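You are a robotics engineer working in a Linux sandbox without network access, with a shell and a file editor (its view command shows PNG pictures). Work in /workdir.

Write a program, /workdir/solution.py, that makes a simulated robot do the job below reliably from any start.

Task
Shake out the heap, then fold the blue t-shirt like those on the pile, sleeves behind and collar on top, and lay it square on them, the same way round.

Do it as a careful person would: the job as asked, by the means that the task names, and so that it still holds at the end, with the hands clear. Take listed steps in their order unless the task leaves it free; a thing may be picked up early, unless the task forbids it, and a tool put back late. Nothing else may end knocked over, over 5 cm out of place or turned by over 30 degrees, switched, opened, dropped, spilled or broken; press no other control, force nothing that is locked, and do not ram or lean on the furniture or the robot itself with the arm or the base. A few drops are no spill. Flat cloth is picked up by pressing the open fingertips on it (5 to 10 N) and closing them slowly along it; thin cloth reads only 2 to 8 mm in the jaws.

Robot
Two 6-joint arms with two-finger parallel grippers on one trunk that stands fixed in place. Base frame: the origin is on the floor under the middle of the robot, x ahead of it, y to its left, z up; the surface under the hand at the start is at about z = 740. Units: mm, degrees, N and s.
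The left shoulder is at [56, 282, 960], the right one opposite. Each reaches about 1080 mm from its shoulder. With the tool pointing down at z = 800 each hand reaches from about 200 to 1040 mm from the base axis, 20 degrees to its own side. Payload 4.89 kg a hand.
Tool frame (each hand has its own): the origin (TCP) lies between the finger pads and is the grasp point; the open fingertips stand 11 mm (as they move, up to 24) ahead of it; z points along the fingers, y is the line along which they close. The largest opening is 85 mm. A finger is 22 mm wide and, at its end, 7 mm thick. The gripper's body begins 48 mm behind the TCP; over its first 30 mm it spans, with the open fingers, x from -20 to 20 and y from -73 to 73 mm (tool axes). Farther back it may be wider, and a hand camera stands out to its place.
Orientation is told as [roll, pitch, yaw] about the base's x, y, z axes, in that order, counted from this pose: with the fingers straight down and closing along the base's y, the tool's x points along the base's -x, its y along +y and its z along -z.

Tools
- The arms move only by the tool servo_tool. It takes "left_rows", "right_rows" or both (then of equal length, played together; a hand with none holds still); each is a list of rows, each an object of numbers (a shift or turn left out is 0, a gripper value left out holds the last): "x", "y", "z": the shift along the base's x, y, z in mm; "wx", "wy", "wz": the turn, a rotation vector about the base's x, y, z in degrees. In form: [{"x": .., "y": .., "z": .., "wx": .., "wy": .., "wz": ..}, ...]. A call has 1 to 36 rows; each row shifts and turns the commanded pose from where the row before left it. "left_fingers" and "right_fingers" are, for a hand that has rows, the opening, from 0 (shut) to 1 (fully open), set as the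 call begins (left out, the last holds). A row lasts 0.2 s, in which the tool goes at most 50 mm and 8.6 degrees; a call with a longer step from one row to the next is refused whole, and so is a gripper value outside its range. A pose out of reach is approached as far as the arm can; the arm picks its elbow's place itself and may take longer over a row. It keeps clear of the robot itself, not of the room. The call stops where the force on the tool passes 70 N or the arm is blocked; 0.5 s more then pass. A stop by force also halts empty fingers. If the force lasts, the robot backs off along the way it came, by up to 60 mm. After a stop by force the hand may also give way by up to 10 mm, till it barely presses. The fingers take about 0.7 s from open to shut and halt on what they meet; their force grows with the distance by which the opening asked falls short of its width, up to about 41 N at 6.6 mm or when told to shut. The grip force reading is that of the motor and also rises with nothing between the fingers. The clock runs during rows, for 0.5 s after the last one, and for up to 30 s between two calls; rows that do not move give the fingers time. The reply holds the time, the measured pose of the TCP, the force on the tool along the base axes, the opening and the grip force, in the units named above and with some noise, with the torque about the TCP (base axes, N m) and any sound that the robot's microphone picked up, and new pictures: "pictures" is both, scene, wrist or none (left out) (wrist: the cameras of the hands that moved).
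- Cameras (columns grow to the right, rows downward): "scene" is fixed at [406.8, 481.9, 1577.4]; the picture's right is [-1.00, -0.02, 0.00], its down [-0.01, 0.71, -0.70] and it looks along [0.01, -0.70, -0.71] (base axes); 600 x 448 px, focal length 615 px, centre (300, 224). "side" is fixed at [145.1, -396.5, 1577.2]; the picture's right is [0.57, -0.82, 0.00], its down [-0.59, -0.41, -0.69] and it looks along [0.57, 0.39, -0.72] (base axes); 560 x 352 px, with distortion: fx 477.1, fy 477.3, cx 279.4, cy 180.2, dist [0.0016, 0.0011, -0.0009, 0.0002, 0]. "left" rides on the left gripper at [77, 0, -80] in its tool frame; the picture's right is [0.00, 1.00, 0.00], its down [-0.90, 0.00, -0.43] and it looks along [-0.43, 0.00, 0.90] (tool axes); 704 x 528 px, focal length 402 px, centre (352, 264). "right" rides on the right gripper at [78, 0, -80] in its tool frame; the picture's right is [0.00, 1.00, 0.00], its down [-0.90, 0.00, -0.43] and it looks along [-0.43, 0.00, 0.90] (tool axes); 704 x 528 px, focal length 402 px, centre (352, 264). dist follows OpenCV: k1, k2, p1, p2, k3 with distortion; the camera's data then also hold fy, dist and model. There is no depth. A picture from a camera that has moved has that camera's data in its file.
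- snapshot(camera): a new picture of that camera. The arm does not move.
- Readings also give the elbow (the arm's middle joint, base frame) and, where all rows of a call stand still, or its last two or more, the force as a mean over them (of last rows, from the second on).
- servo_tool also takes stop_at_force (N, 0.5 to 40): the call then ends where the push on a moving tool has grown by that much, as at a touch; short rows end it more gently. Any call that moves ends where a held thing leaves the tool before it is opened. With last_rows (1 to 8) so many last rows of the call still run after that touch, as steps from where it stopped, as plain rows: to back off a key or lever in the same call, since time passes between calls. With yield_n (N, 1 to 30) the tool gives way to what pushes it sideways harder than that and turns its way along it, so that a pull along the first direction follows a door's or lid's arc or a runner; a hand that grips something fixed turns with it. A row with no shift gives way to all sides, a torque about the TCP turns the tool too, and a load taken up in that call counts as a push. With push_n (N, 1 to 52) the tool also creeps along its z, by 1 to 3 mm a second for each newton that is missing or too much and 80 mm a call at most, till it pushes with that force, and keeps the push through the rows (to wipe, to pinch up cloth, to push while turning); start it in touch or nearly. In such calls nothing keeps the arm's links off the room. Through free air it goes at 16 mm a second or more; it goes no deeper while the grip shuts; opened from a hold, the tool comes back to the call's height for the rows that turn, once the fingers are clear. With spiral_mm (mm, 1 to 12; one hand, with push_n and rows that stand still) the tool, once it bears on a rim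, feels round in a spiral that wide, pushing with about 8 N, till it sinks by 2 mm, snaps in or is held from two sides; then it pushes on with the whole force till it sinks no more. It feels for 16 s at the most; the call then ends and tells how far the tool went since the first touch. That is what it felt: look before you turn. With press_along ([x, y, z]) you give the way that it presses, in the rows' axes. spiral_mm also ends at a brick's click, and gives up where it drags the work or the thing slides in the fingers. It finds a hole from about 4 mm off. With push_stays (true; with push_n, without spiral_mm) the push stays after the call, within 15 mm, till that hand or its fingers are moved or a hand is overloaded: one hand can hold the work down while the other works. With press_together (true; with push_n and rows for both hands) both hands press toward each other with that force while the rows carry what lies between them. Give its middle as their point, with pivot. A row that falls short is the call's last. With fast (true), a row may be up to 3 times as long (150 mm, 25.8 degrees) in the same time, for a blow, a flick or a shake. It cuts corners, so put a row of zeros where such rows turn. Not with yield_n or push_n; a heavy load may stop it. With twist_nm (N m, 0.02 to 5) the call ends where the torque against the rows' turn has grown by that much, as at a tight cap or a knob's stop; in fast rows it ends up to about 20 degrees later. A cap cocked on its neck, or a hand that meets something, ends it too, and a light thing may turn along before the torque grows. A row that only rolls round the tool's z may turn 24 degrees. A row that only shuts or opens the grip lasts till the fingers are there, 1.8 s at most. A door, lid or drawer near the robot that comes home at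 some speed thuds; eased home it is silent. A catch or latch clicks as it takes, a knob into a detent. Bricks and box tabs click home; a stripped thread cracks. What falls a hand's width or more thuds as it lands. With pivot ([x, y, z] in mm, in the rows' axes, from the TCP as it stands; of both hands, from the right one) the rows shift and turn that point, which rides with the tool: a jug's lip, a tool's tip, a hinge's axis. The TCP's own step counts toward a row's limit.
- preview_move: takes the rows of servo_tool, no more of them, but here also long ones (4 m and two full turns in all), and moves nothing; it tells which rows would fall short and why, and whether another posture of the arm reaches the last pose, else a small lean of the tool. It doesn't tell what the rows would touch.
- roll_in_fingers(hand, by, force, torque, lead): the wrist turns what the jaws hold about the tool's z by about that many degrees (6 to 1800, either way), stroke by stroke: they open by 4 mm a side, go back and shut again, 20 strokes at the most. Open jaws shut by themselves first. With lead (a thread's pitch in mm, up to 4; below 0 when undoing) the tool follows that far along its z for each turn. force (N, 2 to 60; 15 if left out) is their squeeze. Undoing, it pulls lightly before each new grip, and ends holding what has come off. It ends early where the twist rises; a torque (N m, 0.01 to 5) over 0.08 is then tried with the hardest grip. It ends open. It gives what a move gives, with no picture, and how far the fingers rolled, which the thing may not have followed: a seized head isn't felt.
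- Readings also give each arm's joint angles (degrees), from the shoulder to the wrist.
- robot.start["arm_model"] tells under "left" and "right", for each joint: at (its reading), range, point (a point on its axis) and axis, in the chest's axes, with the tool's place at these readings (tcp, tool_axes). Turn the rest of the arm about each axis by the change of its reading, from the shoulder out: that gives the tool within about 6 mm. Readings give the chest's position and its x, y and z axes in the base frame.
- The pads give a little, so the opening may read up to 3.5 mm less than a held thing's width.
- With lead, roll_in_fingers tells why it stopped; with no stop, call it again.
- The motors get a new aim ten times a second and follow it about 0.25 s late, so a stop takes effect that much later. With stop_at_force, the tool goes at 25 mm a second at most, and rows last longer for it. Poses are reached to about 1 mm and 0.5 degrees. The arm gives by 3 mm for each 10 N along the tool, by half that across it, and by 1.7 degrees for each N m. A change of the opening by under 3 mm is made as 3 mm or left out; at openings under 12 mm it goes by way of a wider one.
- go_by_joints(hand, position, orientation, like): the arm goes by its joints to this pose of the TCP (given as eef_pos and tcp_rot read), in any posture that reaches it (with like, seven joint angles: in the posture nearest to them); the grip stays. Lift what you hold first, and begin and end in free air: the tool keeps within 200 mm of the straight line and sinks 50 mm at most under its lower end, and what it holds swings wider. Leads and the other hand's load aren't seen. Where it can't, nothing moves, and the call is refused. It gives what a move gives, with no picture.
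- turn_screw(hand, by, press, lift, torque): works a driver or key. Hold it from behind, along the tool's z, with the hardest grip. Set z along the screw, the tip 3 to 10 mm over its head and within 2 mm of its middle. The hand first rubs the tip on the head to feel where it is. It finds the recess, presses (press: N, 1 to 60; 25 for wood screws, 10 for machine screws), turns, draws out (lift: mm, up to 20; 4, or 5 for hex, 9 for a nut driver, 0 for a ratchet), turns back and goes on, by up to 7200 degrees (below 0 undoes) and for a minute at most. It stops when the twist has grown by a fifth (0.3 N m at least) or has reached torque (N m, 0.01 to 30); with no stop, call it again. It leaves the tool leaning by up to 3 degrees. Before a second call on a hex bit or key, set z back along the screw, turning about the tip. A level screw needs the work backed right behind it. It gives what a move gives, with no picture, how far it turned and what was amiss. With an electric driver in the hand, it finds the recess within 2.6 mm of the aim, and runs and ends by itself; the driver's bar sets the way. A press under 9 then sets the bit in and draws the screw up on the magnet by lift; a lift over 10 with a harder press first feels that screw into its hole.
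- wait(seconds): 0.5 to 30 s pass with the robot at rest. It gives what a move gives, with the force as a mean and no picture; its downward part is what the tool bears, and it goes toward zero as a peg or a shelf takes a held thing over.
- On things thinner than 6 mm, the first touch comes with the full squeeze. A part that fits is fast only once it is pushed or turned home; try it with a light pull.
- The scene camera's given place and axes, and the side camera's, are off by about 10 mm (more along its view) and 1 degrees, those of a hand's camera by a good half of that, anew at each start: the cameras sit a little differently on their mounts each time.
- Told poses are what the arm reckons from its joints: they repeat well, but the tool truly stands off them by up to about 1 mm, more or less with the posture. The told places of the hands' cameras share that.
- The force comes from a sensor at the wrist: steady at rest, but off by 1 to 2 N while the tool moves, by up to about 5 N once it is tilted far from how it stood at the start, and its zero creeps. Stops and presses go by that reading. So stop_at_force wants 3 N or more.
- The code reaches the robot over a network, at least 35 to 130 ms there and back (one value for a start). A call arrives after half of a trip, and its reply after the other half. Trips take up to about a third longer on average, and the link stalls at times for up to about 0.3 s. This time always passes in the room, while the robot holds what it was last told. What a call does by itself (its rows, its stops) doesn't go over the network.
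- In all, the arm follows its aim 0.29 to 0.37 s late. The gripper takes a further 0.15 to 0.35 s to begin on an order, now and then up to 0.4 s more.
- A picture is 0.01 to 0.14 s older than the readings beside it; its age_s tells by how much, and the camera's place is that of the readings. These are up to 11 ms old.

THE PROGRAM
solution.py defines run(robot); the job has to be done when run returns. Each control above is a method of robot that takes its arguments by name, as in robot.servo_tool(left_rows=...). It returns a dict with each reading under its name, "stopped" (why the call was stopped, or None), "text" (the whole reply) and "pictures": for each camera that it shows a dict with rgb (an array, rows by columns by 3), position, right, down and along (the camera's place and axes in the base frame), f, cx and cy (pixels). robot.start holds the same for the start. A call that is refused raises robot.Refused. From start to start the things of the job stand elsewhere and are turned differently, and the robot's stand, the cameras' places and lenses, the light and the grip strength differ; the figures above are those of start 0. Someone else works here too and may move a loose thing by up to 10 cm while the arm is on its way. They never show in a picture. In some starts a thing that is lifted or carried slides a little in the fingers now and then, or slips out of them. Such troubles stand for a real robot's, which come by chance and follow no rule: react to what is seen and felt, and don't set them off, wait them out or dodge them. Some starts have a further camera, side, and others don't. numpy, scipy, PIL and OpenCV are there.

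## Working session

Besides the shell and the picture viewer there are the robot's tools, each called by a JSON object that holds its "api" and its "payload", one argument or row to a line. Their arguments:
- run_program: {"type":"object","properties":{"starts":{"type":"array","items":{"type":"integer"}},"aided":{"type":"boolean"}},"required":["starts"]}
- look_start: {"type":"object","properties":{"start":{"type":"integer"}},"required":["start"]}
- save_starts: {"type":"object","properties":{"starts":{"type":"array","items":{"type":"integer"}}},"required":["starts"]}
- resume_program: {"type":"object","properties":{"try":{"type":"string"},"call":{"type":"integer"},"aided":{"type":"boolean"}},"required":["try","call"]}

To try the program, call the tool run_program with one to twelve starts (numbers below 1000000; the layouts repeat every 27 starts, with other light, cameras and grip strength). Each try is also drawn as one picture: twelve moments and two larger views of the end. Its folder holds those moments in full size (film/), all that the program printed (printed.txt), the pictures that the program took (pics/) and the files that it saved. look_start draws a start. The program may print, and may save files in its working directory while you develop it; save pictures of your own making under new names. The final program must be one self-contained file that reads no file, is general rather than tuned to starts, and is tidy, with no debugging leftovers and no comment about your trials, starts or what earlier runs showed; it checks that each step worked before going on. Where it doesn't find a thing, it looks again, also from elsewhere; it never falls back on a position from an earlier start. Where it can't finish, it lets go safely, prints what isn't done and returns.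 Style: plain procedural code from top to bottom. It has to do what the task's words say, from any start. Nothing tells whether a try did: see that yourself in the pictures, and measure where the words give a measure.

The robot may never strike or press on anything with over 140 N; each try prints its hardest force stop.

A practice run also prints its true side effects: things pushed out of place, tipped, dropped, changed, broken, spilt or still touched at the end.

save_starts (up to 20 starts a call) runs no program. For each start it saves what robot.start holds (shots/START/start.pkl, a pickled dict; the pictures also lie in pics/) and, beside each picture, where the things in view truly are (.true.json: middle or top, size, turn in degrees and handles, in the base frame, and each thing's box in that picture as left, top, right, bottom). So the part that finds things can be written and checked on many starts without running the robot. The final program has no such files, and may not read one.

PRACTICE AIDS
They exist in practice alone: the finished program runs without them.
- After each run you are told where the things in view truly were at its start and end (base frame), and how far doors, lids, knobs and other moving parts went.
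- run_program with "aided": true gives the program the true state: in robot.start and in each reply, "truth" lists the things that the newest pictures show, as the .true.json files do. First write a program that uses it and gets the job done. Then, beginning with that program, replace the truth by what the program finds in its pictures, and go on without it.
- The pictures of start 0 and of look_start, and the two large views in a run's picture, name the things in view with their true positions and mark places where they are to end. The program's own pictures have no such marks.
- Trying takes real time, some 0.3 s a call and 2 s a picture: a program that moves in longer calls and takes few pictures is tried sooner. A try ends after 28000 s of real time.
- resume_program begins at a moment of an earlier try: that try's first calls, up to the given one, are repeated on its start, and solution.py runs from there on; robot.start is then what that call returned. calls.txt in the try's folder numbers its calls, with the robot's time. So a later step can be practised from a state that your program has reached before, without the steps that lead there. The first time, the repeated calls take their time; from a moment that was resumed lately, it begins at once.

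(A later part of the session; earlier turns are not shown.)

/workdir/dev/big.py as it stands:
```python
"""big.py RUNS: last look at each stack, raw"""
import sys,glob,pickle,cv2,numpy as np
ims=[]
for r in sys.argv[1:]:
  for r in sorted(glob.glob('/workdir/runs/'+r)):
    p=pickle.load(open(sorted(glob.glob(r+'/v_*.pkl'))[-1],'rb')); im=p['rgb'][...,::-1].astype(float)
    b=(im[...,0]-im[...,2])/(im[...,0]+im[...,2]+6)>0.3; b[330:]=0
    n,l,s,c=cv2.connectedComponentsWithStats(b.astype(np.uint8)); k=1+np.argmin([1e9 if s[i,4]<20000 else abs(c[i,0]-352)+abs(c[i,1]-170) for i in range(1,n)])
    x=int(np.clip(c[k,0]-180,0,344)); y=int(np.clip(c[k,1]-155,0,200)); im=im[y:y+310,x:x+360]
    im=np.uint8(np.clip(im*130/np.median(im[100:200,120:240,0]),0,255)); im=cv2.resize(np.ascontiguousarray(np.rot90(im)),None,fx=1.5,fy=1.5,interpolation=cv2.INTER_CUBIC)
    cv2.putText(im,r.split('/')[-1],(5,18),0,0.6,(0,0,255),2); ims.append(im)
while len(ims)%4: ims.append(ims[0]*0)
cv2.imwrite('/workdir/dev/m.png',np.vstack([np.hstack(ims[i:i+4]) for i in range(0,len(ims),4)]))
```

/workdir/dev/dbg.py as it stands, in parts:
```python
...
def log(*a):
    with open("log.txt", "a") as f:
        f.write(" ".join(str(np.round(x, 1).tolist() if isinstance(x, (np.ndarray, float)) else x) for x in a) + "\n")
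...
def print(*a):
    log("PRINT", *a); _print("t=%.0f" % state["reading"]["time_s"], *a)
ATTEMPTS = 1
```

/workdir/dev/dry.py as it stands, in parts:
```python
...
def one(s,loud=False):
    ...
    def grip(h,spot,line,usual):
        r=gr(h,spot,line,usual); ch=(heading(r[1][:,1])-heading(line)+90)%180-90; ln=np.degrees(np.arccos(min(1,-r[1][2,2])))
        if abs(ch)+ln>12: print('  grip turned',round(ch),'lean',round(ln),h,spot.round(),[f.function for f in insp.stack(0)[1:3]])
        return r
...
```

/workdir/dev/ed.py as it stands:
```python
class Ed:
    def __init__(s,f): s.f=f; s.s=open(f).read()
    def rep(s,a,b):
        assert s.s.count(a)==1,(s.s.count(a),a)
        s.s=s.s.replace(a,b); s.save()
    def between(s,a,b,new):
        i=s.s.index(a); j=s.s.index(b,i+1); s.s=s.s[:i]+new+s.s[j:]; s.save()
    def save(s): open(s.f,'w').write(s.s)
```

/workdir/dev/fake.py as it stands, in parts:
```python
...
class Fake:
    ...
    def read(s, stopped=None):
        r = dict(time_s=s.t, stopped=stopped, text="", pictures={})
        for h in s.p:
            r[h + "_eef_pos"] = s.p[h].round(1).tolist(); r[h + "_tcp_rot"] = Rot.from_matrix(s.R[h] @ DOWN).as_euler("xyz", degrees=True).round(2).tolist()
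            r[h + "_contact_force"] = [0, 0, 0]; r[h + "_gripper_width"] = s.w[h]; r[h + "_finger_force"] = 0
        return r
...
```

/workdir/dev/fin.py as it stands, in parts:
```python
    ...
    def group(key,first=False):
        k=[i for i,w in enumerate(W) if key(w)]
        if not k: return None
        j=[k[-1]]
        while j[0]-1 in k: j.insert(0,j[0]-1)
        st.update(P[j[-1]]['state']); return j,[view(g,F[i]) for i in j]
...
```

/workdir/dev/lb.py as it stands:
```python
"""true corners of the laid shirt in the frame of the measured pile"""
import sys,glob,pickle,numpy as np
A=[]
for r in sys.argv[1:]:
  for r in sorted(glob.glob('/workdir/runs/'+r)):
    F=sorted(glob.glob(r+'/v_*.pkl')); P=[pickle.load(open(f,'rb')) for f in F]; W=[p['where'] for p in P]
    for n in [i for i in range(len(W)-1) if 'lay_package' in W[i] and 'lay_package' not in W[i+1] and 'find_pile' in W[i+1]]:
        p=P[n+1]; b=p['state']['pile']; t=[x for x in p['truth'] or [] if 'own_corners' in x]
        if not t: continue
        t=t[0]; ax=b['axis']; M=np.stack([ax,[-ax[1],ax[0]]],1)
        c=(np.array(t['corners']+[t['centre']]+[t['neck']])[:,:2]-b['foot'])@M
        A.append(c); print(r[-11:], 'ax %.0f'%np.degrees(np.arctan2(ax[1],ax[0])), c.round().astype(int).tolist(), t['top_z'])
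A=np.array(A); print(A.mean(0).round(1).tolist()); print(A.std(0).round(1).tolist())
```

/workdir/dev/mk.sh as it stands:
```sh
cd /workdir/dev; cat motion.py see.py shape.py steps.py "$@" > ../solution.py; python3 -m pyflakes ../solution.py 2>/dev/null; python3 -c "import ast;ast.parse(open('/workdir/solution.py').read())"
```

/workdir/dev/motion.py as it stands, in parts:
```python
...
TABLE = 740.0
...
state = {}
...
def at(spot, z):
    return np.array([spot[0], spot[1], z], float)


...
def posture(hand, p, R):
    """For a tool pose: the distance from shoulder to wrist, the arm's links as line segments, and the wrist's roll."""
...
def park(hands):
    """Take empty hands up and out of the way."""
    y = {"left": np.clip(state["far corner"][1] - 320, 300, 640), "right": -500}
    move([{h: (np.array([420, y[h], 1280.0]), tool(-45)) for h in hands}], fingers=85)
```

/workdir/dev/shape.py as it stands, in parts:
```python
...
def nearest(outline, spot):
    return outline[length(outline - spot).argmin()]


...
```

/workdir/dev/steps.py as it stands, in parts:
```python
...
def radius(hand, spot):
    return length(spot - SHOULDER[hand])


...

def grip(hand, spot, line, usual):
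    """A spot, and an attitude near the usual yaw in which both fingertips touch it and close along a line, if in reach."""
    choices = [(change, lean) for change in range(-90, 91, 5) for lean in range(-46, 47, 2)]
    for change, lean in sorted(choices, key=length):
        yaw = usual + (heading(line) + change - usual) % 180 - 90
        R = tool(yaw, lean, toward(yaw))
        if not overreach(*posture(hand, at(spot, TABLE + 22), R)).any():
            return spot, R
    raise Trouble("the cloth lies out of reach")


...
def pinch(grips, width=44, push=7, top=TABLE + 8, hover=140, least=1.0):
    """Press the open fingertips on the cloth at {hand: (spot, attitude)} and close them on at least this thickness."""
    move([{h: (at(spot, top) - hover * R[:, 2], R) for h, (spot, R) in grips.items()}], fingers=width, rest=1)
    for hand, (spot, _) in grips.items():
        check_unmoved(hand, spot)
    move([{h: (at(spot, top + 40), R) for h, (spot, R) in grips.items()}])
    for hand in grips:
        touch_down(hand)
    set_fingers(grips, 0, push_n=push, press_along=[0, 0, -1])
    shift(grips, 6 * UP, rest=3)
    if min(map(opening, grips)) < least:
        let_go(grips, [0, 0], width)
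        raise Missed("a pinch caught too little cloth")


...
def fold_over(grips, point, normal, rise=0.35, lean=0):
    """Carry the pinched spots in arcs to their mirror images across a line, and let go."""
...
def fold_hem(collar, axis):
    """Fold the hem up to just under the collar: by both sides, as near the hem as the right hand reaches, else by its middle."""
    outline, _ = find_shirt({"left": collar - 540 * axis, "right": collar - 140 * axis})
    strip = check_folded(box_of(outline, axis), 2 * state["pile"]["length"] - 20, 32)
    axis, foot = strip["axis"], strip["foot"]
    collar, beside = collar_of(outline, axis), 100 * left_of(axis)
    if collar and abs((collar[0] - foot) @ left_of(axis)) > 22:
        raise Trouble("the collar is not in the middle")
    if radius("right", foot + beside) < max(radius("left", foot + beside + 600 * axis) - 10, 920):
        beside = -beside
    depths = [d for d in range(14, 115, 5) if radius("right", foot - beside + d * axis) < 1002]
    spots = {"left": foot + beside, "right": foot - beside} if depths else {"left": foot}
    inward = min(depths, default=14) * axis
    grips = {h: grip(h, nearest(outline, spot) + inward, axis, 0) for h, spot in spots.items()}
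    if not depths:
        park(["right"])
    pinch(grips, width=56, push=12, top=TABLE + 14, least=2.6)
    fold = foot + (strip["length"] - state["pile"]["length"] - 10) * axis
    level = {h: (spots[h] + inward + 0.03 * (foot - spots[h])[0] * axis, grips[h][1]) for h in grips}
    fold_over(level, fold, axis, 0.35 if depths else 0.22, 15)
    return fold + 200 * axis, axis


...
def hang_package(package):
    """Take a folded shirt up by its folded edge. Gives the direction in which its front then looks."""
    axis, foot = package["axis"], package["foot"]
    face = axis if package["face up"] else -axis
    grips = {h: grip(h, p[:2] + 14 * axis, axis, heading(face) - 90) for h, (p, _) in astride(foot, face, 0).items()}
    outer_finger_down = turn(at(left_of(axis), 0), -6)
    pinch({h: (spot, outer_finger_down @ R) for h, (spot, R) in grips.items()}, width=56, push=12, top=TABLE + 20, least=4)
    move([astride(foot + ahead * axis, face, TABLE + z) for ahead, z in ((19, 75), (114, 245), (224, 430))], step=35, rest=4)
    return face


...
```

View /workdir/dev/m.png

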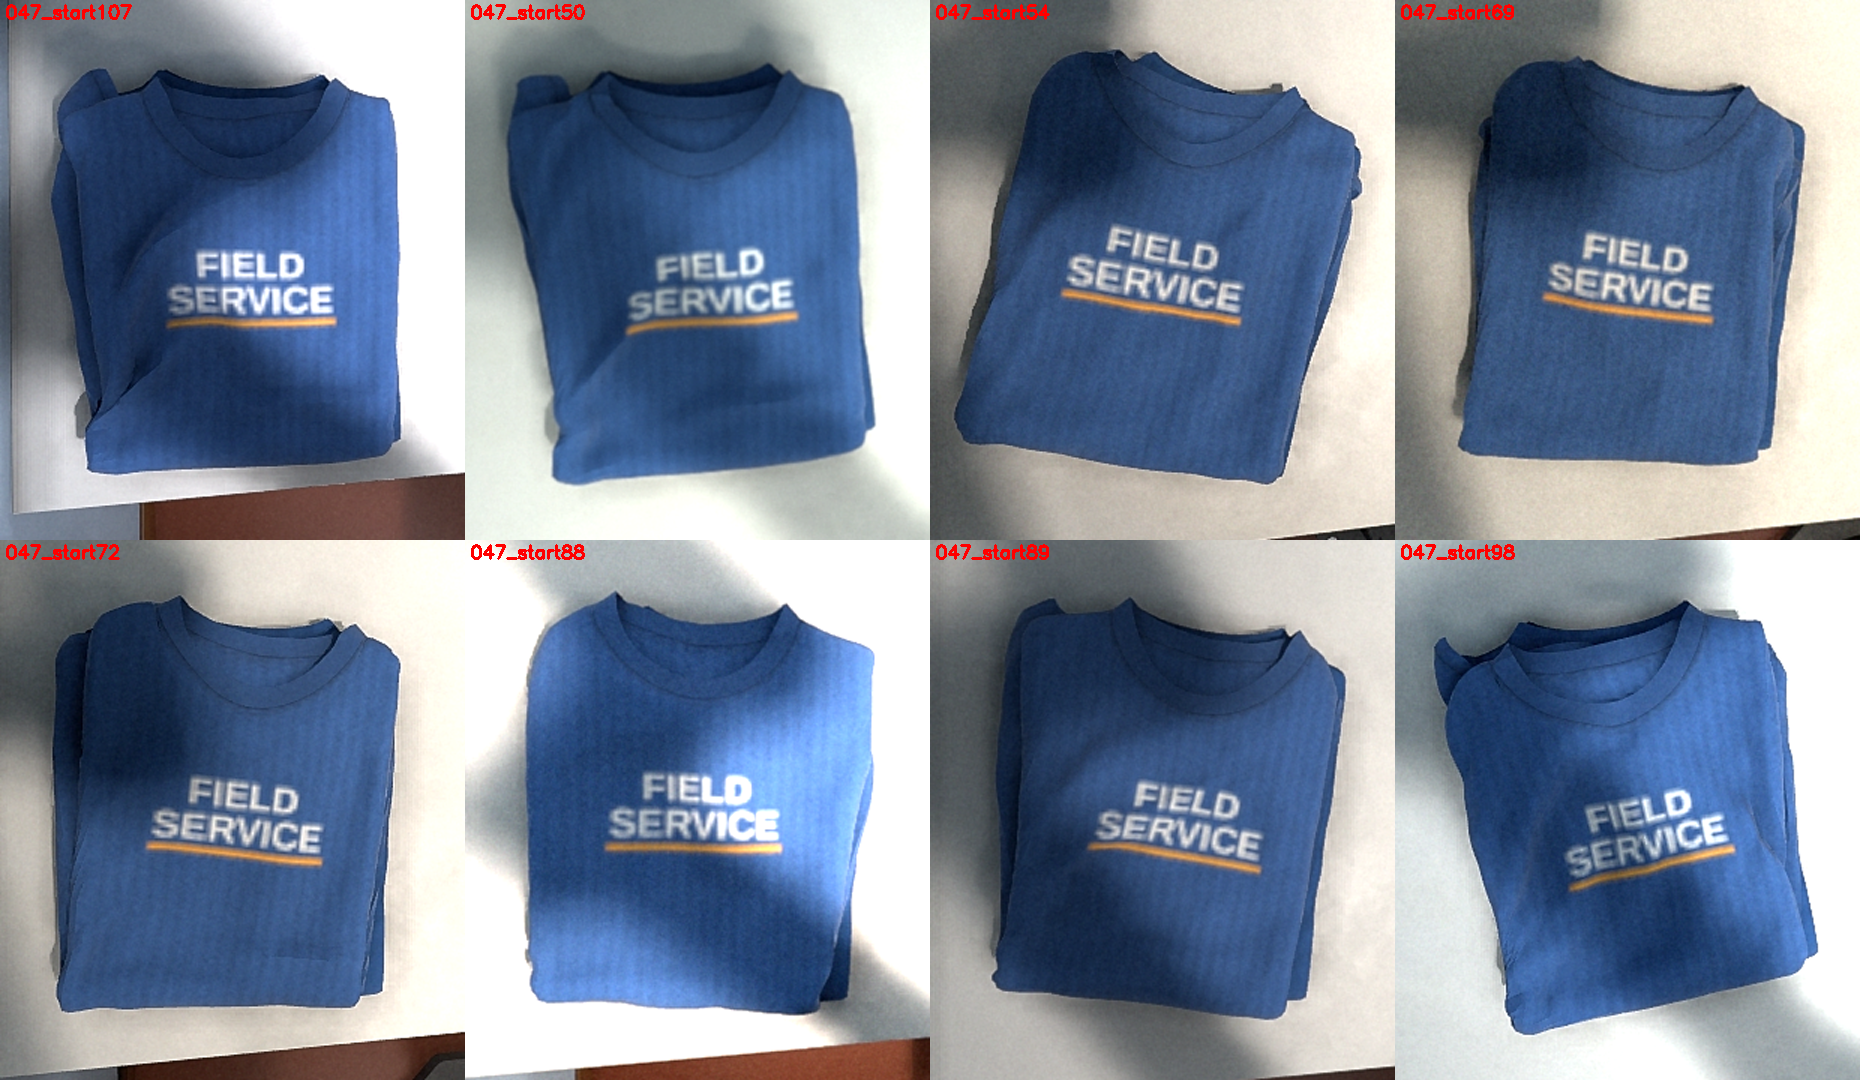

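```bash
cd /workdir/dev; python3 - <<'E'
from ed import Ed
e=Ed('steps.py')
e.rep('''def grip(hand, spot, line, usual):''','''def tips_over(spot, z, R):
    """Where the tool stands at this height when its fingertips are over a spot."""
    return at(spot - 20 * R[:2, 2], z)


def grip(hand, spot, line, usual):''')
e.rep('posture(hand, at(spot, TABLE + 22), R)','posture(hand, tips_over(spot, TABLE + 22, R), R)')
e.rep('(at(spot, top) - hover * R[:, 2], R)','(tips_over(spot, top, R) - hover * R[:, 2], R)')
e.rep('(at(spot, top + 40), R) for h','(tips_over(spot, top + 40, R), R) for h')
e.rep('p[:2] + 14 * axis','p[:2] + 16 * axis')
e.between('''    depths = [d for d''','''    return fold + 200''','''    depth = next((d for d in range(14, 115, 5) if radius("right", foot - beside + d * axis) < 1002), None)
    if depth:
        spots, slack, rise = {"left": foot + beside, "right": foot - beside}, 14 + depth / 10, 0.35
    else:
        spots, slack, rise, depth = {"left": foot}, 5, 0.22, 14
        park(["right"])
    grips = {h: grip(h, nearest(outline, spot) + depth * axis, axis, 0) for h, spot in spots.items()}
    pinch(grips, width=56, push=12, top=TABLE + 14, least=2.6)
    fold = foot + (strip["length"] - state["pile"]["length"] - slack) * axis
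    level = {h: (spot + (depth + 0.06 * (foot - spot)[0]) * axis, grips[h][1]) for h, spot in spots.items()}
    fold_over(level, fold, axis, rise, 15)
''')
E
timeout 550 python3 dry.py 2>&1 | grep -v "^  push\|^  draw\|sim " | cut -c1-110 | awk '/^layout/{printf "\n%s %s:",$1,$2; next}{printf " |%s",$0}' | sed "s/grip turned//g; s/, 'retried'//g; s/, 'lay_package'//g" | cut -c1-260
```

```text
layout 0:
layout 1:
layout 2:
layout 3: |   5 lean 8 right [688. 270.] ['fold_hem']
layout 4: |   -20 lean 28 right [ 999. -196.] ['fold_far_side'] |      row 15 wrist hand -16 [743. 276. 933.] [566. 229. 933.] |      row 16 wrist hand -16 [750. 285. 914.] [559. 261. 913.] |  141.7 n=19 retried/fold_hem/pinch/move [770, 625, -16, 84, 11, 0, 0
layout 5:
layout 6: |      row 15 wrist hand -16 [677. 326. 933.] [498. 279. 933.] |      row 16 wrist hand -16 [683. 335. 914.] [492. 311. 913.] |  141.1 n=19 retried/fold_hem/pinch/move [770, 560, -16, 89, 11, 0, 0] [689, 345, 894] [-1, 3, 0] [486, 343, 8
layout 7: |   -20 lean 28 right [813. 195.] ['lay_face_up'] |   -20 lean 30 right [885. 152.] ['fold_far_side'] |   0 lean 12 right [630. 324.] ['hang_package']
layout 8: |   25 lean 26 right [860. 105.] ['lay_face_up'] |   -10 lean 26 right [949. -49.] ['fold_far_side'] |   15 lean 24 right [501. 444.] ['fold_hem']
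layout 9:
layout 10: |   5 lean 8 right [688. 270.] ['fold_hem']
layout 11:
layout 12: |   5 lean 12 right [703. 270.] ['fold_hem']
layout 13: |      row 15 wrist hand -16 [671. 276. 933.] [494. 229. 933.] |      row 16 wrist hand -16 [678. 285. 914.] [487. 261. 913.] |  140.9 n=19 retried/fold_hem/pinch/move [725, 560, -16, 84, 11, 0, 0] [684, 295, 894] [-2, 3, 0] [481, 293, 8
layout 14:
layout 15: |   -20 lean 22 right [ 999. -271.] ['fold_far_side'] |   0 lean 12 right [755. 218.] ['fold_hem']
layout 16: |      row 15 wrist hand -16 [671. 276. 933.] [494. 229. 933.] |      row 16 wrist hand -16 [678. 285. 914.] [487. 261. 913.] |  141.9 n=19 retried/fold_hem/pinch/move [725, 560, -16, 84, 11, 0, 0] [684, 295, 894] [-2, 3, 0] [481, 293, 8
layout 17: |   -5 lean 18 right [905.   4.] ['fold_far_side'] |   25 lean 34 right [459. 494.] ['fold_hem']
layout 18: |   -40 lean 32 right [1049. -272.] ['fold_far_side'] |   5 lean 22 right [803. 218.] ['fold_hem']
layout 19:
layout 20:
layout 21:
layout 22:
layout 23: |   -5 lean 18 right [905.   4.] ['fold_far_side'] |   25 lean 34 right [459. 494.] ['fold_hem']
layout 24:
layout 25: |   -20 lean 22 right [ 999. -321.] ['fold_far_side']
layout 26: |   -15 lean 14 right [791. 150.] ['lay_face_up'] |   -15 lean 30 right [929.  52.] ['fold_far_side'] |   25 lean 32 right [481. 484.] ['fold_hem']
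```

```bash
cd /workdir/dev; sed -i 's/^ATTEMPTS = 1$/ATTEMPTS = 5/' dbg.py; sh mk.sh dbg.py; python3 -c "
for l in (1,3,5,9,10,11,13,14,20,24,17,26): print(l+27*4 if l!=26 else 134,end=', ')"
```

```text
109, 111, 113, 117, 118, 119, 121, 122, 128, 132, 125, 134, 
```

{"api": "run_program", "payload": {
  "starts": [109,111,113,117,118,119,121,122,128,132,125,134],
  "aided": true
}}

```text
start 109: the program ran to its end; ended at 328 s after 167 calls; force stops 0; side effects: none; picture: runs/048_start109/film.png
truly, at the start (base frame, mm): blue t-shirt middle [535.0, -175.0, 784.0], its own corners (two of the hem, then the upper outer ends) [[441.0, -185.0, 745.0], [546.0, -155.0, 742.0], [457.0, -304.0, 752.0], [466.0, -115.0, 741.0]], the middle of its top edge [647.0, -205.0, 744.0], 12% lying open
truly, at the end (base frame, mm): blue t-shirt middle [461.0, 378.0, 793.0], its own corners (two of the hem, then the upper outer ends) [[617.0, 442.0, 784.0], [578.0, 294.0, 794.0], [528.0, 402.0, 785.0], [546.0, 337.0, 807.0]], the middle of its top edge [639.0, 373.0, 781.0], 28% lying open

start 111: the program ran to its end; ended at 322 s after 160 calls; force stops 0; side effects: none; picture: runs/048_start111/film.png
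truly, at the start (base frame, mm): blue t-shirt middle [687.0, -4.0, 784.0], its own corners (two of the hem, then the upper outer ends) [[593.0, 3.0, 744.0], [700.0, 13.0, 742.0], [586.0, -118.0, 752.0], [629.0, 66.0, 741.0]], the middle of its top edge [791.0, -55.0, 744.0], 12% lying open
truly, at the end (base frame, mm): blue t-shirt middle [621.0, 599.0, 793.0], its own corners (two of the hem, then the upper outer ends) [[772.0, 646.0, 790.0], [746.0, 521.0, 789.0], [688.0, 634.0, 788.0], [696.0, 545.0, 808.0]], the middle of its top edge [801.0, 595.0, 781.0], 28% lying open

start 113: the program ran to its end; ended at 332 s after 160 calls; force stops 0; side effects: none; picture: runs/048_start113/film.png
truly, at the start (base frame, mm): blue t-shirt middle [687.0, -184.0, 784.0], its own corners (two of the hem, then the upper outer ends) [[593.0, -173.0, 744.0], [701.0, -168.0, 742.0], [581.0, -294.0, 752.0], [632.0, -111.0, 741.0]], the middle of its top edge [789.0, -239.0, 744.0], 12% lying open; folded blue t-shirt middle [736.0, 370.0, 769.0], turned -83.0 degrees; folded blue t-shirt middle [751.0, 383.0, 749.0], turned -86.0 degrees
truly, at the end (base frame, mm): blue t-shirt middle [720.0, 371.0, 794.0], its own corners (two of the hem, then the upper outer ends) [[875.0, 468.0, 784.0], [859.0, 325.0, 787.0], [786.0, 422.0, 790.0], [796.0, 322.0, 813.0]], the middle of its top edge [887.0, 400.0, 781.0], 26% lying open

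start 117: the program ran to its end; ended at 337 s after 160 calls; force stops 0; side effects: none; picture: runs/048_start117/film.png
truly, at the start (base frame, mm): blue t-shirt middle [552.0, -143.0, 784.0], its own corners (two of the hem, then the upper outer ends) [[459.0, -125.0, 745.0], [568.0, -127.0, 742.0], [440.0, -245.0, 752.0], [503.0, -66.0, 741.0]], the middle of its top edge [650.0, -204.0, 744.0], 12% lying open; folded blue t-shirt middle [607.0, 440.0, 769.0], turned -85.0 degrees
truly, at the end (base frame, mm): blue t-shirt middle [587.0, 440.0, 793.0], its own corners (two of the hem, then the upper outer ends) [[740.0, 514.0, 781.0], [719.0, 381.0, 788.0], [669.0, 449.0, 801.0], [668.0, 409.0, 815.0]], the middle of its top edge [762.0, 462.0, 781.0], 27% lying open

start 118: the program ran to its end; ended at 328 s after 160 calls; force stops 0; side effects: none; picture: runs/048_start118/film.png
truly, at the start (base frame, mm): blue t-shirt middle [670.0, -36.0, 784.0], its own corners (two of the hem, then the upper outer ends) [[577.0, -50.0, 744.0], [680.0, -16.0, 742.0], [598.0, -169.0, 752.0], [598.0, 20.0, 741.0]], the middle of its top edge [783.0, -61.0, 744.0], 12% lying open; folded blue t-shirt middle [724.0, 529.0, 769.0], turned -94.0 degrees; folded blue t-shirt middle [740.0, 527.0, 749.0], turned -97.0 degrees
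truly, at the end (base frame, mm): blue t-shirt middle [713.0, 528.0, 791.0], its own corners (two of the hem, then the upper outer ends) [[860.0, 593.0, 781.0], [849.0, 428.0, 783.0], [786.0, 561.0, 798.0], [792.0, 474.0, 806.0]], the middle of its top edge [895.0, 511.0, 781.0], 28% lying open

start 119: the program ran to its end; ended at 318 s after 160 calls; force stops 0; side effects: none; picture: runs/048_start119/film.png
truly, at the start (base frame, mm): blue t-shirt middle [757.0, -62.0, 784.0], its own corners (two of the hem, then the upper outer ends) [[663.0, -75.0, 744.0], [766.0, -42.0, 742.0], [683.0, -194.0, 752.0], [685.0, -5.0, 741.0]], the middle of its top edge [869.0, -88.0, 744.0], 12% lying open
truly, at the end (base frame, mm): blue t-shirt middle [714.0, 455.0, 792.0], its own corners (two of the hem, then the upper outer ends) [[889.0, 508.0, 784.0], [838.0, 366.0, 787.0], [808.0, 451.0, 796.0], [756.0, 395.0, 801.0]], the middle of its top edge [888.0, 440.0, 781.0], 28% lying open

start 121: the program ran to its end; ended at 340 s after 160 calls; force stops 0; side effects: none; picture: runs/048_start121/film.png
truly, at the start (base frame, mm): blue t-shirt middle [682.0, 137.0, 784.0], its own corners (two of the hem, then the upper outer ends) [[588.0, 143.0, 744.0], [696.0, 154.0, 742.0], [583.0, 22.0, 752.0], [624.0, 207.0, 741.0]], the middle of its top edge [787.0, 87.0, 744.0], 12% lying open; folded blue t-shirt middle [639.0, 619.0, 769.0], turned -85.0 degrees; folded blue t-shirt middle [654.0, 629.0, 749.0], turned -87.0 degrees
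truly, at the end (base frame, mm): blue t-shirt middle [621.0, 620.0, 792.0], its own corners (two of the hem, then the upper outer ends) [[762.0, 688.0, 797.0], [754.0, 540.0, 785.0], [699.0, 673.0, 789.0], [682.0, 583.0, 801.0]], the middle of its top edge [794.0, 650.0, 781.0], 29% lying open

start 122: the program ran to its end; ended at 340 s after 167 calls; force stops 0; side effects: none; picture: runs/048_start122/film.png
truly, at the start (base frame, mm): blue t-shirt middle [477.0, 13.0, 784.0], its own corners (two of the hem, then the upper outer ends) [[387.0, 42.0, 745.0], [495.0, 26.0, 742.0], [353.0, -74.0, 752.0], [438.0, 95.0, 741.0]], the middle of its top edge [567.0, -60.0, 744.0], 12% lying open; folded blue t-shirt middle [564.0, 581.0, 769.0], turned -95.0 degrees; folded blue t-shirt middle [580.0, 578.0, 749.0], turned -98.0 degrees
truly, at the end (base frame, mm): blue t-shirt middle [547.0, 584.0, 794.0], its own corners (two of the hem, then the upper outer ends) [[706.0, 625.0, 784.0], [657.0, 494.0, 792.0], [609.0, 620.0, 790.0], [622.0, 523.0, 813.0]], the middle of its top edge [726.0, 558.0, 781.0], 27% lying open

start 128: the program ran to its end; ended at 342 s after 160 calls; force stops 0; side effects: none; picture: runs/048_start128/film.png
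truly, at the start (base frame, mm): blue t-shirt middle [781.0, -77.0, 784.0], its own corners (two of the hem, then the upper outer ends) [[689.0, -53.0, 745.0], [797.0, -63.0, 742.0], [662.0, -171.0, 752.0], [737.0, 3.0, 741.0]], the middle of its top edge [874.0, -145.0, 744.0], 12% lying open; folded blue t-shirt middle [738.0, 429.0, 769.0], turned -88.0 degrees; folded blue t-shirt middle [755.0, 435.0, 749.0], turned -90.0 degrees
truly, at the end (base frame, mm): blue t-shirt middle [722.0, 431.0, 792.0], its own corners (two of the hem, then the upper outer ends) [[869.0, 493.0, 784.0], [854.0, 347.0, 787.0], [794.0, 453.0, 784.0], [795.0, 387.0, 808.0]], the middle of its top edge [902.0, 444.0, 781.0], 27% lying open

start 132: the program ran to its end; ended at 325 s after 160 calls; force stops 0; side effects: none; picture: runs/048_start132/film.png
truly, at the start (base frame, mm): blue t-shirt middle [585.0, 36.0, 784.0], its own corners (two of the hem, then the upper outer ends) [[492.0, 50.0, 744.0], [600.0, 52.0, 742.0], [477.0, -70.0, 752.0], [533.0, 110.0, 741.0]], the middle of its top edge [686.0, -21.0, 744.0], 12% lying open; folded blue t-shirt middle [546.0, 522.0, 769.0], turned -83.0 degrees; folded blue t-shirt middle [560.0, 536.0, 749.0], turned -85.0 degrees
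truly, at the end (base frame, mm): blue t-shirt middle [542.0, 529.0, 793.0], its own corners (two of the hem, then the upper outer ends) [[677.0, 632.0, 786.0], [682.0, 474.0, 784.0], [619.0, 555.0, 784.0], [623.0, 497.0, 799.0]], the middle of its top edge [722.0, 560.0, 781.0], 29% lying open

start 125: the program ran to its end; ended at 340 s after 160 calls; force stops 0; side effects: none; picture: runs/048_start125/film.png
truly, at the start (base frame, mm): blue t-shirt middle [478.0, 286.0, 784.0], its own corners (two of the hem, then the upper outer ends) [[392.0, 247.0, 745.0], [481.0, 308.0, 742.0], [445.0, 138.0, 752.0], [393.0, 320.0, 741.0]], the middle of its top edge [593.0, 294.0, 744.0], 12% lying open
truly, at the end (base frame, mm): blue t-shirt middle [597.0, 833.0, 791.0], its own corners (two of the hem, then the upper outer ends) [[733.0, 973.0, 781.0], [742.0, 792.0, 788.0], [666.0, 882.0, 784.0], [660.0, 793.0, 803.0]], the middle of its top edge [769.0, 866.0, 781.0], 28% lying open

start 134: the program ran to its end; ended at 353 s after 161 calls; force stops 0; side effects: none; picture: runs/048_start134/film.png
truly, at the start (base frame, mm): blue t-shirt middle [566.0, 408.0, 784.0], its own corners (two of the hem, then the upper outer ends) [[472.0, 406.0, 744.0], [578.0, 426.0, 742.0], [477.0, 286.0, 752.0], [502.0, 473.0, 741.0]], the middle of its top edge [675.0, 368.0, 744.0], 12% lying open
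truly, at the end (base frame, mm): blue t-shirt middle [546.0, 955.0, 792.0], its own corners (two of the hem, then the upper outer ends) [[707.0, 1063.0, 788.0], [671.0, 895.0, 794.0], [618.0, 979.0, 802.0], [606.0, 903.0, 804.0]], the middle of its top edge [720.0, 957.0, 781.0], 27% lying open
```

```bash
cd /workdir/dev; python3 sm.py '048*'; python3 lb.py '048*'; python3 big.py '048*'
```

```text
048_109 pile 271x350 w3.2/3.2 strip 261x681 w4.3/4.1 pkg 266x337 w8.1/8.1 laid 274x357 L18 R4 N3 F10 (44 4 4) (1 -4 3)
048_111 pile 270x349 w4.1/4.4 strip 262x677 w4.4/6.3 pkg 267x342 w8.5/9.6 laid 271x358 L9 R8 N3 F10 (19 1 1)
048_113 pile 268x349 w3.5/3.2 strip 256x681 w4.9/4.1 pkg 260x340 w7.6/9.7 laid 266x351 L10 R3 N-2 F7 (-1 2 3)
048_117 pile 269x349 w3.5/3.5 strip 254x677 w3.8/4.5 pkg 262x340 w7.7/9.0 laid 266x361 L15 R3 N5 F8 (-5 4 3)
048_118 pile 270x349 w4.3/4.3 strip 261x673 w5.0/3.6 pkg 270x347 w7.9/7.6 laid 272x363 L14 R15 N6 F12 (9 -2 1)
048_119 pile 271x351 w4.1/3.7 strip 263x685 w6.8/4.1 pkg 271x343 w9.9/9.9 laid 272x359 L8 R11 N1 F11 (21 -1 0)
048_121 pile 270x349 w4.0/3.6 strip 266x686 w3.6/4.0 pkg 275x338 w8.8/8.0 laid 278x365 L7 R19 N4 F11 (3 2 -0)
048_122 pile 271x351 w4.9/3.4 strip 265x678 w4.2/4.2 pkg 271x342 w9.1/8.4 laid 270x363 L9 R-1 N7 F6 (38 -2 1) (3 2 0)
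048_125 pile 271x352 w4.0/3.7 strip 265x684 w5.9/3.7 pkg 277x339 w8.4/9.6 laid 279x362 L17 R5 N7 F9 (-21 6 2)
048_128 pile 269x349 w3.2/3.2 strip 266x674 w3.6/4.4 pkg 272x342 w6.8/8.4 laid 268x359 L11 R7 N-2 F13 (4 5 1)
048_132 pile 270x350 w6.8/3.6 strip 264x680 w4.0/6.8 pkg 272x345 w9.2/7.2 laid 279x367 L21 R6 N5 F18 (16 11 3)
048_134 pile 271x350 w4.4/4.8 strip 259x684 w6.8/3.7 pkg 268x342 w8.5/8.2 laid 276x356 L13 R3 N8 F4 (1 11 3)
48_start109 ax -2 [[10, 127], [13, -127], [333, -128], [314, 147], [164, 1], [342, 1]] 828.0
48_start111 ax -2 [[7, 130], [3, -129], [334, -130], [325, 136], [163, -1], [344, 2]] 823.0
48_start113 ax 7 [[12, 129], [4, -123], [339, -99], [331, 128], [166, 0], [335, 8]] 820.0
48_start117 ax 5 [[6, 129], [5, -130], [342, -106], [315, 141], [163, -3], [339, 1]] 824.0
48_start118 ax -4 [[7, -127], [335, -134], [315, 150], [2, 123], [161, 0], [344, -4]] 817.0
48_start119 ax -8 [[0, -128], [342, -128], [316, 138], [4, 126], [162, -6], [337, 5]] 820.0
48_start121 ax 5 [[11, 142], [6, -124], [342, -115], [324, 135], [158, -2], [333, 13]] 818.0
48_start122 ax -6 [[-1, -128], [323, -134], [330, 125], [8, 133], [160, -1], [341, -7]] 828.0
48_start125 ax 9 [[-1, 126], [7, -127], [341, -124], [315, 133], [159, 1], [334, 7]] 818.0
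48_start128 ax 2 [[9, 139], [1, -125], [326, -125], [328, 129], [159, -1], [340, 7]] 820.0
48_start132 ax 8 [[6, 130], [8, -131], [335, -127], [324, 134], [163, 0], [346, 6]] 821.0
48_start134 ax -0 [[-1, 122], [2, -129], [343, -106], [309, 138], [158, 1], [332, 4]] 819.0
[[5.4, 66.0], [87.5, -128.3], [333.1, -54.0], [241.6, 133.6], [161.3, -0.8], [338.8, 3.6]]
[[4.6, 111.9], [142.1, 3.4], [9.4, 111.1], [136.8, 6.4], [2.4, 1.8], [4.6, 5.2]]
```

View /workdir/dev/m.png

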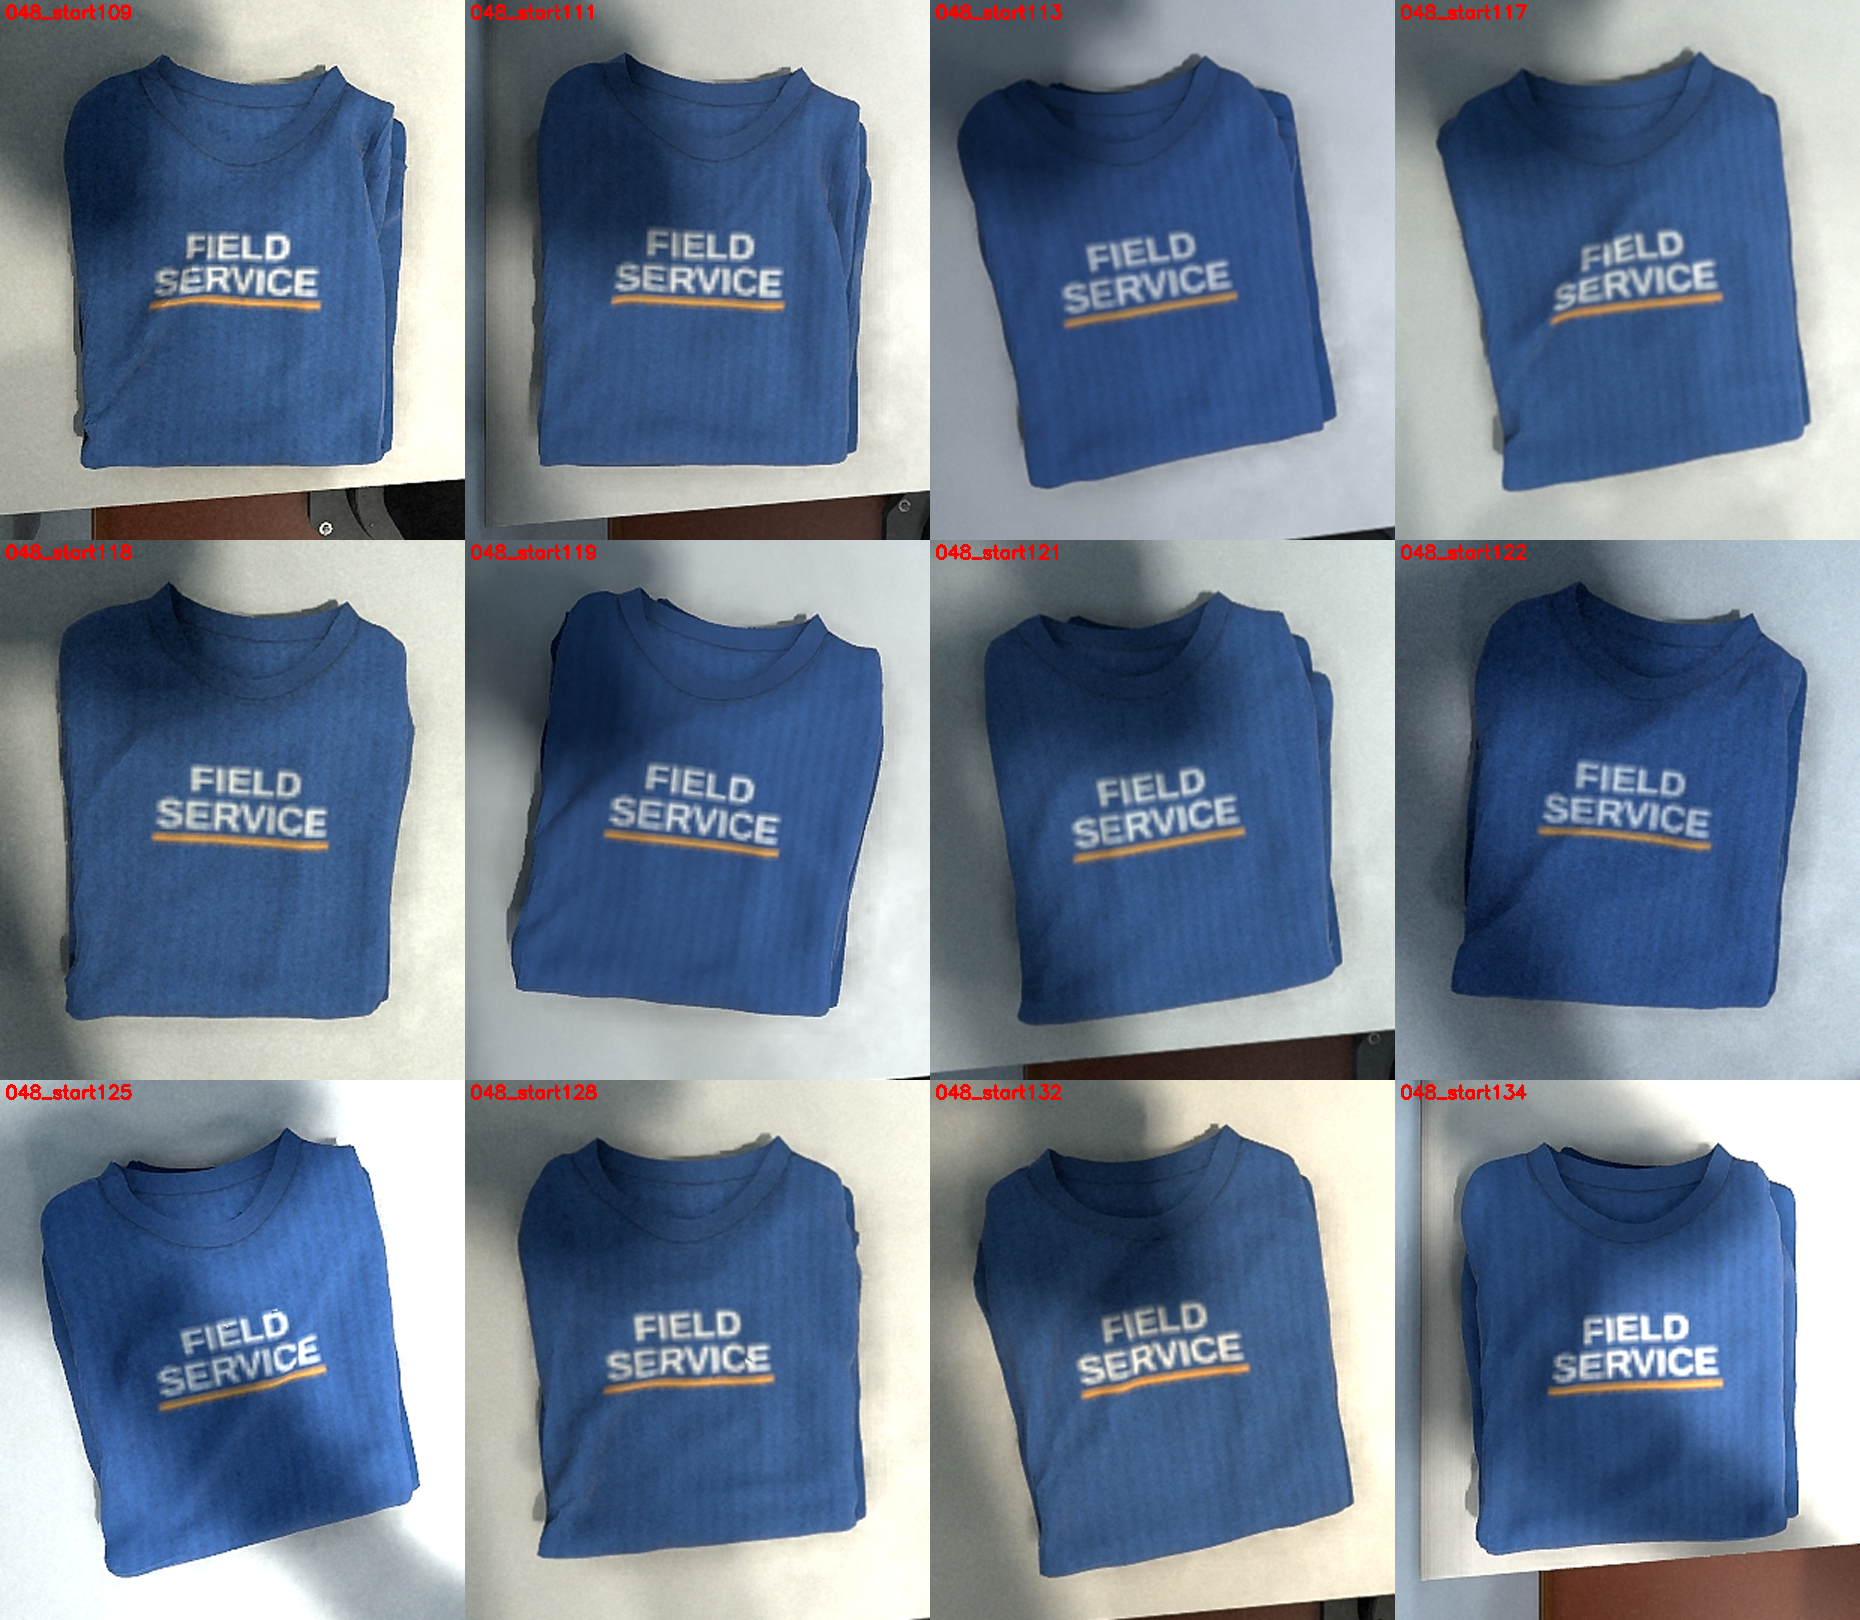

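```bash
cd /workdir; python3 - <<'E'
import glob,re,numpy as np
A=[]
for r in sorted(glob.glob('runs/04[78]_*')):
    B=[(m.group(1),np.array(eval('['+m.group(2)+']')),float(m.group(4))) for m in re.finditer(r'BOX (\S+) foot \[(.*?)\] mid \[(.*?)\] axis (\S+) w (\d+) l (\d+)',open(r+'/log.txt').read())]
    first=[b for b in B if 'find_things' in b[0]][0]; st=[b for b in B if b[0].endswith('stack/find_pile')]; dr=[b for b in B if 'draw_pile' in b[0]][-1]; pu=[b for b in B if 'push' in b[0]]
    a=np.radians(dr[2]); M=np.array([[np.cos(a),-np.sin(a)],[np.sin(a),np.cos(a)]])
    row=[*(st[0][1]-first[1]),dr[2]-st[0][2],*((st[-1][1]-dr[1])@M),st[-1][2]-dr[2],*((st[0][1]-dr[1])@M),*((pu[0][1]-st[0][1])@M),pu[0][2]-st[0][2]]
    A.append(row); print(r[-8:],'moved %3.0f %3.0f | draw twist %4.1f | laid foot %3.0f %3.0f skew %4.1f | return %4.0f %4.0f -> %4.0f %4.0f twist %4.1f'%tuple(row))
print(np.mean(A,0).round(1))
E
```

```text
start107 moved  -0   0 | draw twist  0.0 | laid foot  -2  -5 skew  1.7 | return  -28  527 ->    5  -10 twist  4.3
_start50 moved   0   0 | draw twist  0.0 | laid foot  -6   0 skew -0.4 | return   37  452 ->  -12   -4 twist  2.3
_start54 moved  -0   1 | draw twist  0.1 | laid foot  -2   0 skew  0.0 | return -225  339 ->  120   -2 twist  1.4
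_start69 moved   0   0 | draw twist  0.3 | laid foot  -6  -1 skew  1.1 | return   -9  370 ->   -2   -7 twist  2.8
_start72 moved  -0   0 | draw twist -0.1 | laid foot   1   0 skew  0.7 | return   15  399 ->    0   -0 twist  2.7
_start88 moved  -0   0 | draw twist -0.1 | laid foot  -0  -1 skew  0.3 | return  -18  540 ->    6    0 twist  1.9
_start89 moved   0  -0 | draw twist -0.2 | laid foot  -3  -3 skew  2.6 | return   11  467 ->   -4   -4 twist  4.4
_start98 moved   0   0 | draw twist  0.2 | laid foot   1   1 skew -1.4 | return  114  449 ->  -23   -2 twist  0.9
start109 moved   0   0 | draw twist  0.0 | laid foot   1  -4 skew  1.8 | return -141  318 ->   40   -6 twist  3.5
start111 moved  -0  -0 | draw twist  0.5 | laid foot   2   1 skew -0.3 | return  -58  439 ->   15    0 twist  0.9
start113 moved   1   0 | draw twist  0.3 | laid foot   3  -0 skew  0.8 | return   34  281 ->   -2   -7 twist  2.9
start117 moved  -0   0 | draw twist  0.1 | laid foot  -4  -1 skew  0.8 | return   25  363 ->   -9   -6 twist  3.1
start118 moved   0   0 | draw twist  0.2 | laid foot  -2  -1 skew -0.4 | return  -12  362 ->    2   -6 twist  1.5
start119 moved   0  -1 | draw twist  0.1 | laid foot   2  -1 skew -1.0 | return  -56  374 ->   17    3 twist  0.0
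start121 moved   0   0 | draw twist  0.2 | laid foot  -3   3 skew -1.6 | return    6  436 ->   -4    2 twist -0.2
start122 moved  -0  -0 | draw twist  0.4 | laid foot  -5   1 skew  0.9 | return -150  395 ->   32   -0 twist  0.7
start125 moved  -0   0 | draw twist  0.5 | laid foot  -2   1 skew  1.2 | return  125  421 ->  -24    2 twist  2.3
start128 moved   0   0 | draw twist  1.2 | laid foot   3   1 skew -0.2 | return   14  361 ->   -1   -0 twist  1.6
start132 moved   0   0 | draw twist  0.8 | laid foot  -2  -5 skew  2.3 | return  -61  374 ->    9   -3 twist  3.5
start134 moved  -0   0 | draw twist  0.2 | laid foot  -4  -1 skew  1.5 | return   -0  506 ->   -1    3 twist  2.6
[ 0.000e+00  0.000e+00  2.000e-01 -1.400e+00 -6.000e-01  5.000e-01
 -1.890e+01  4.085e+02  8.100e+00 -2.300e+00  2.200e+00]
```

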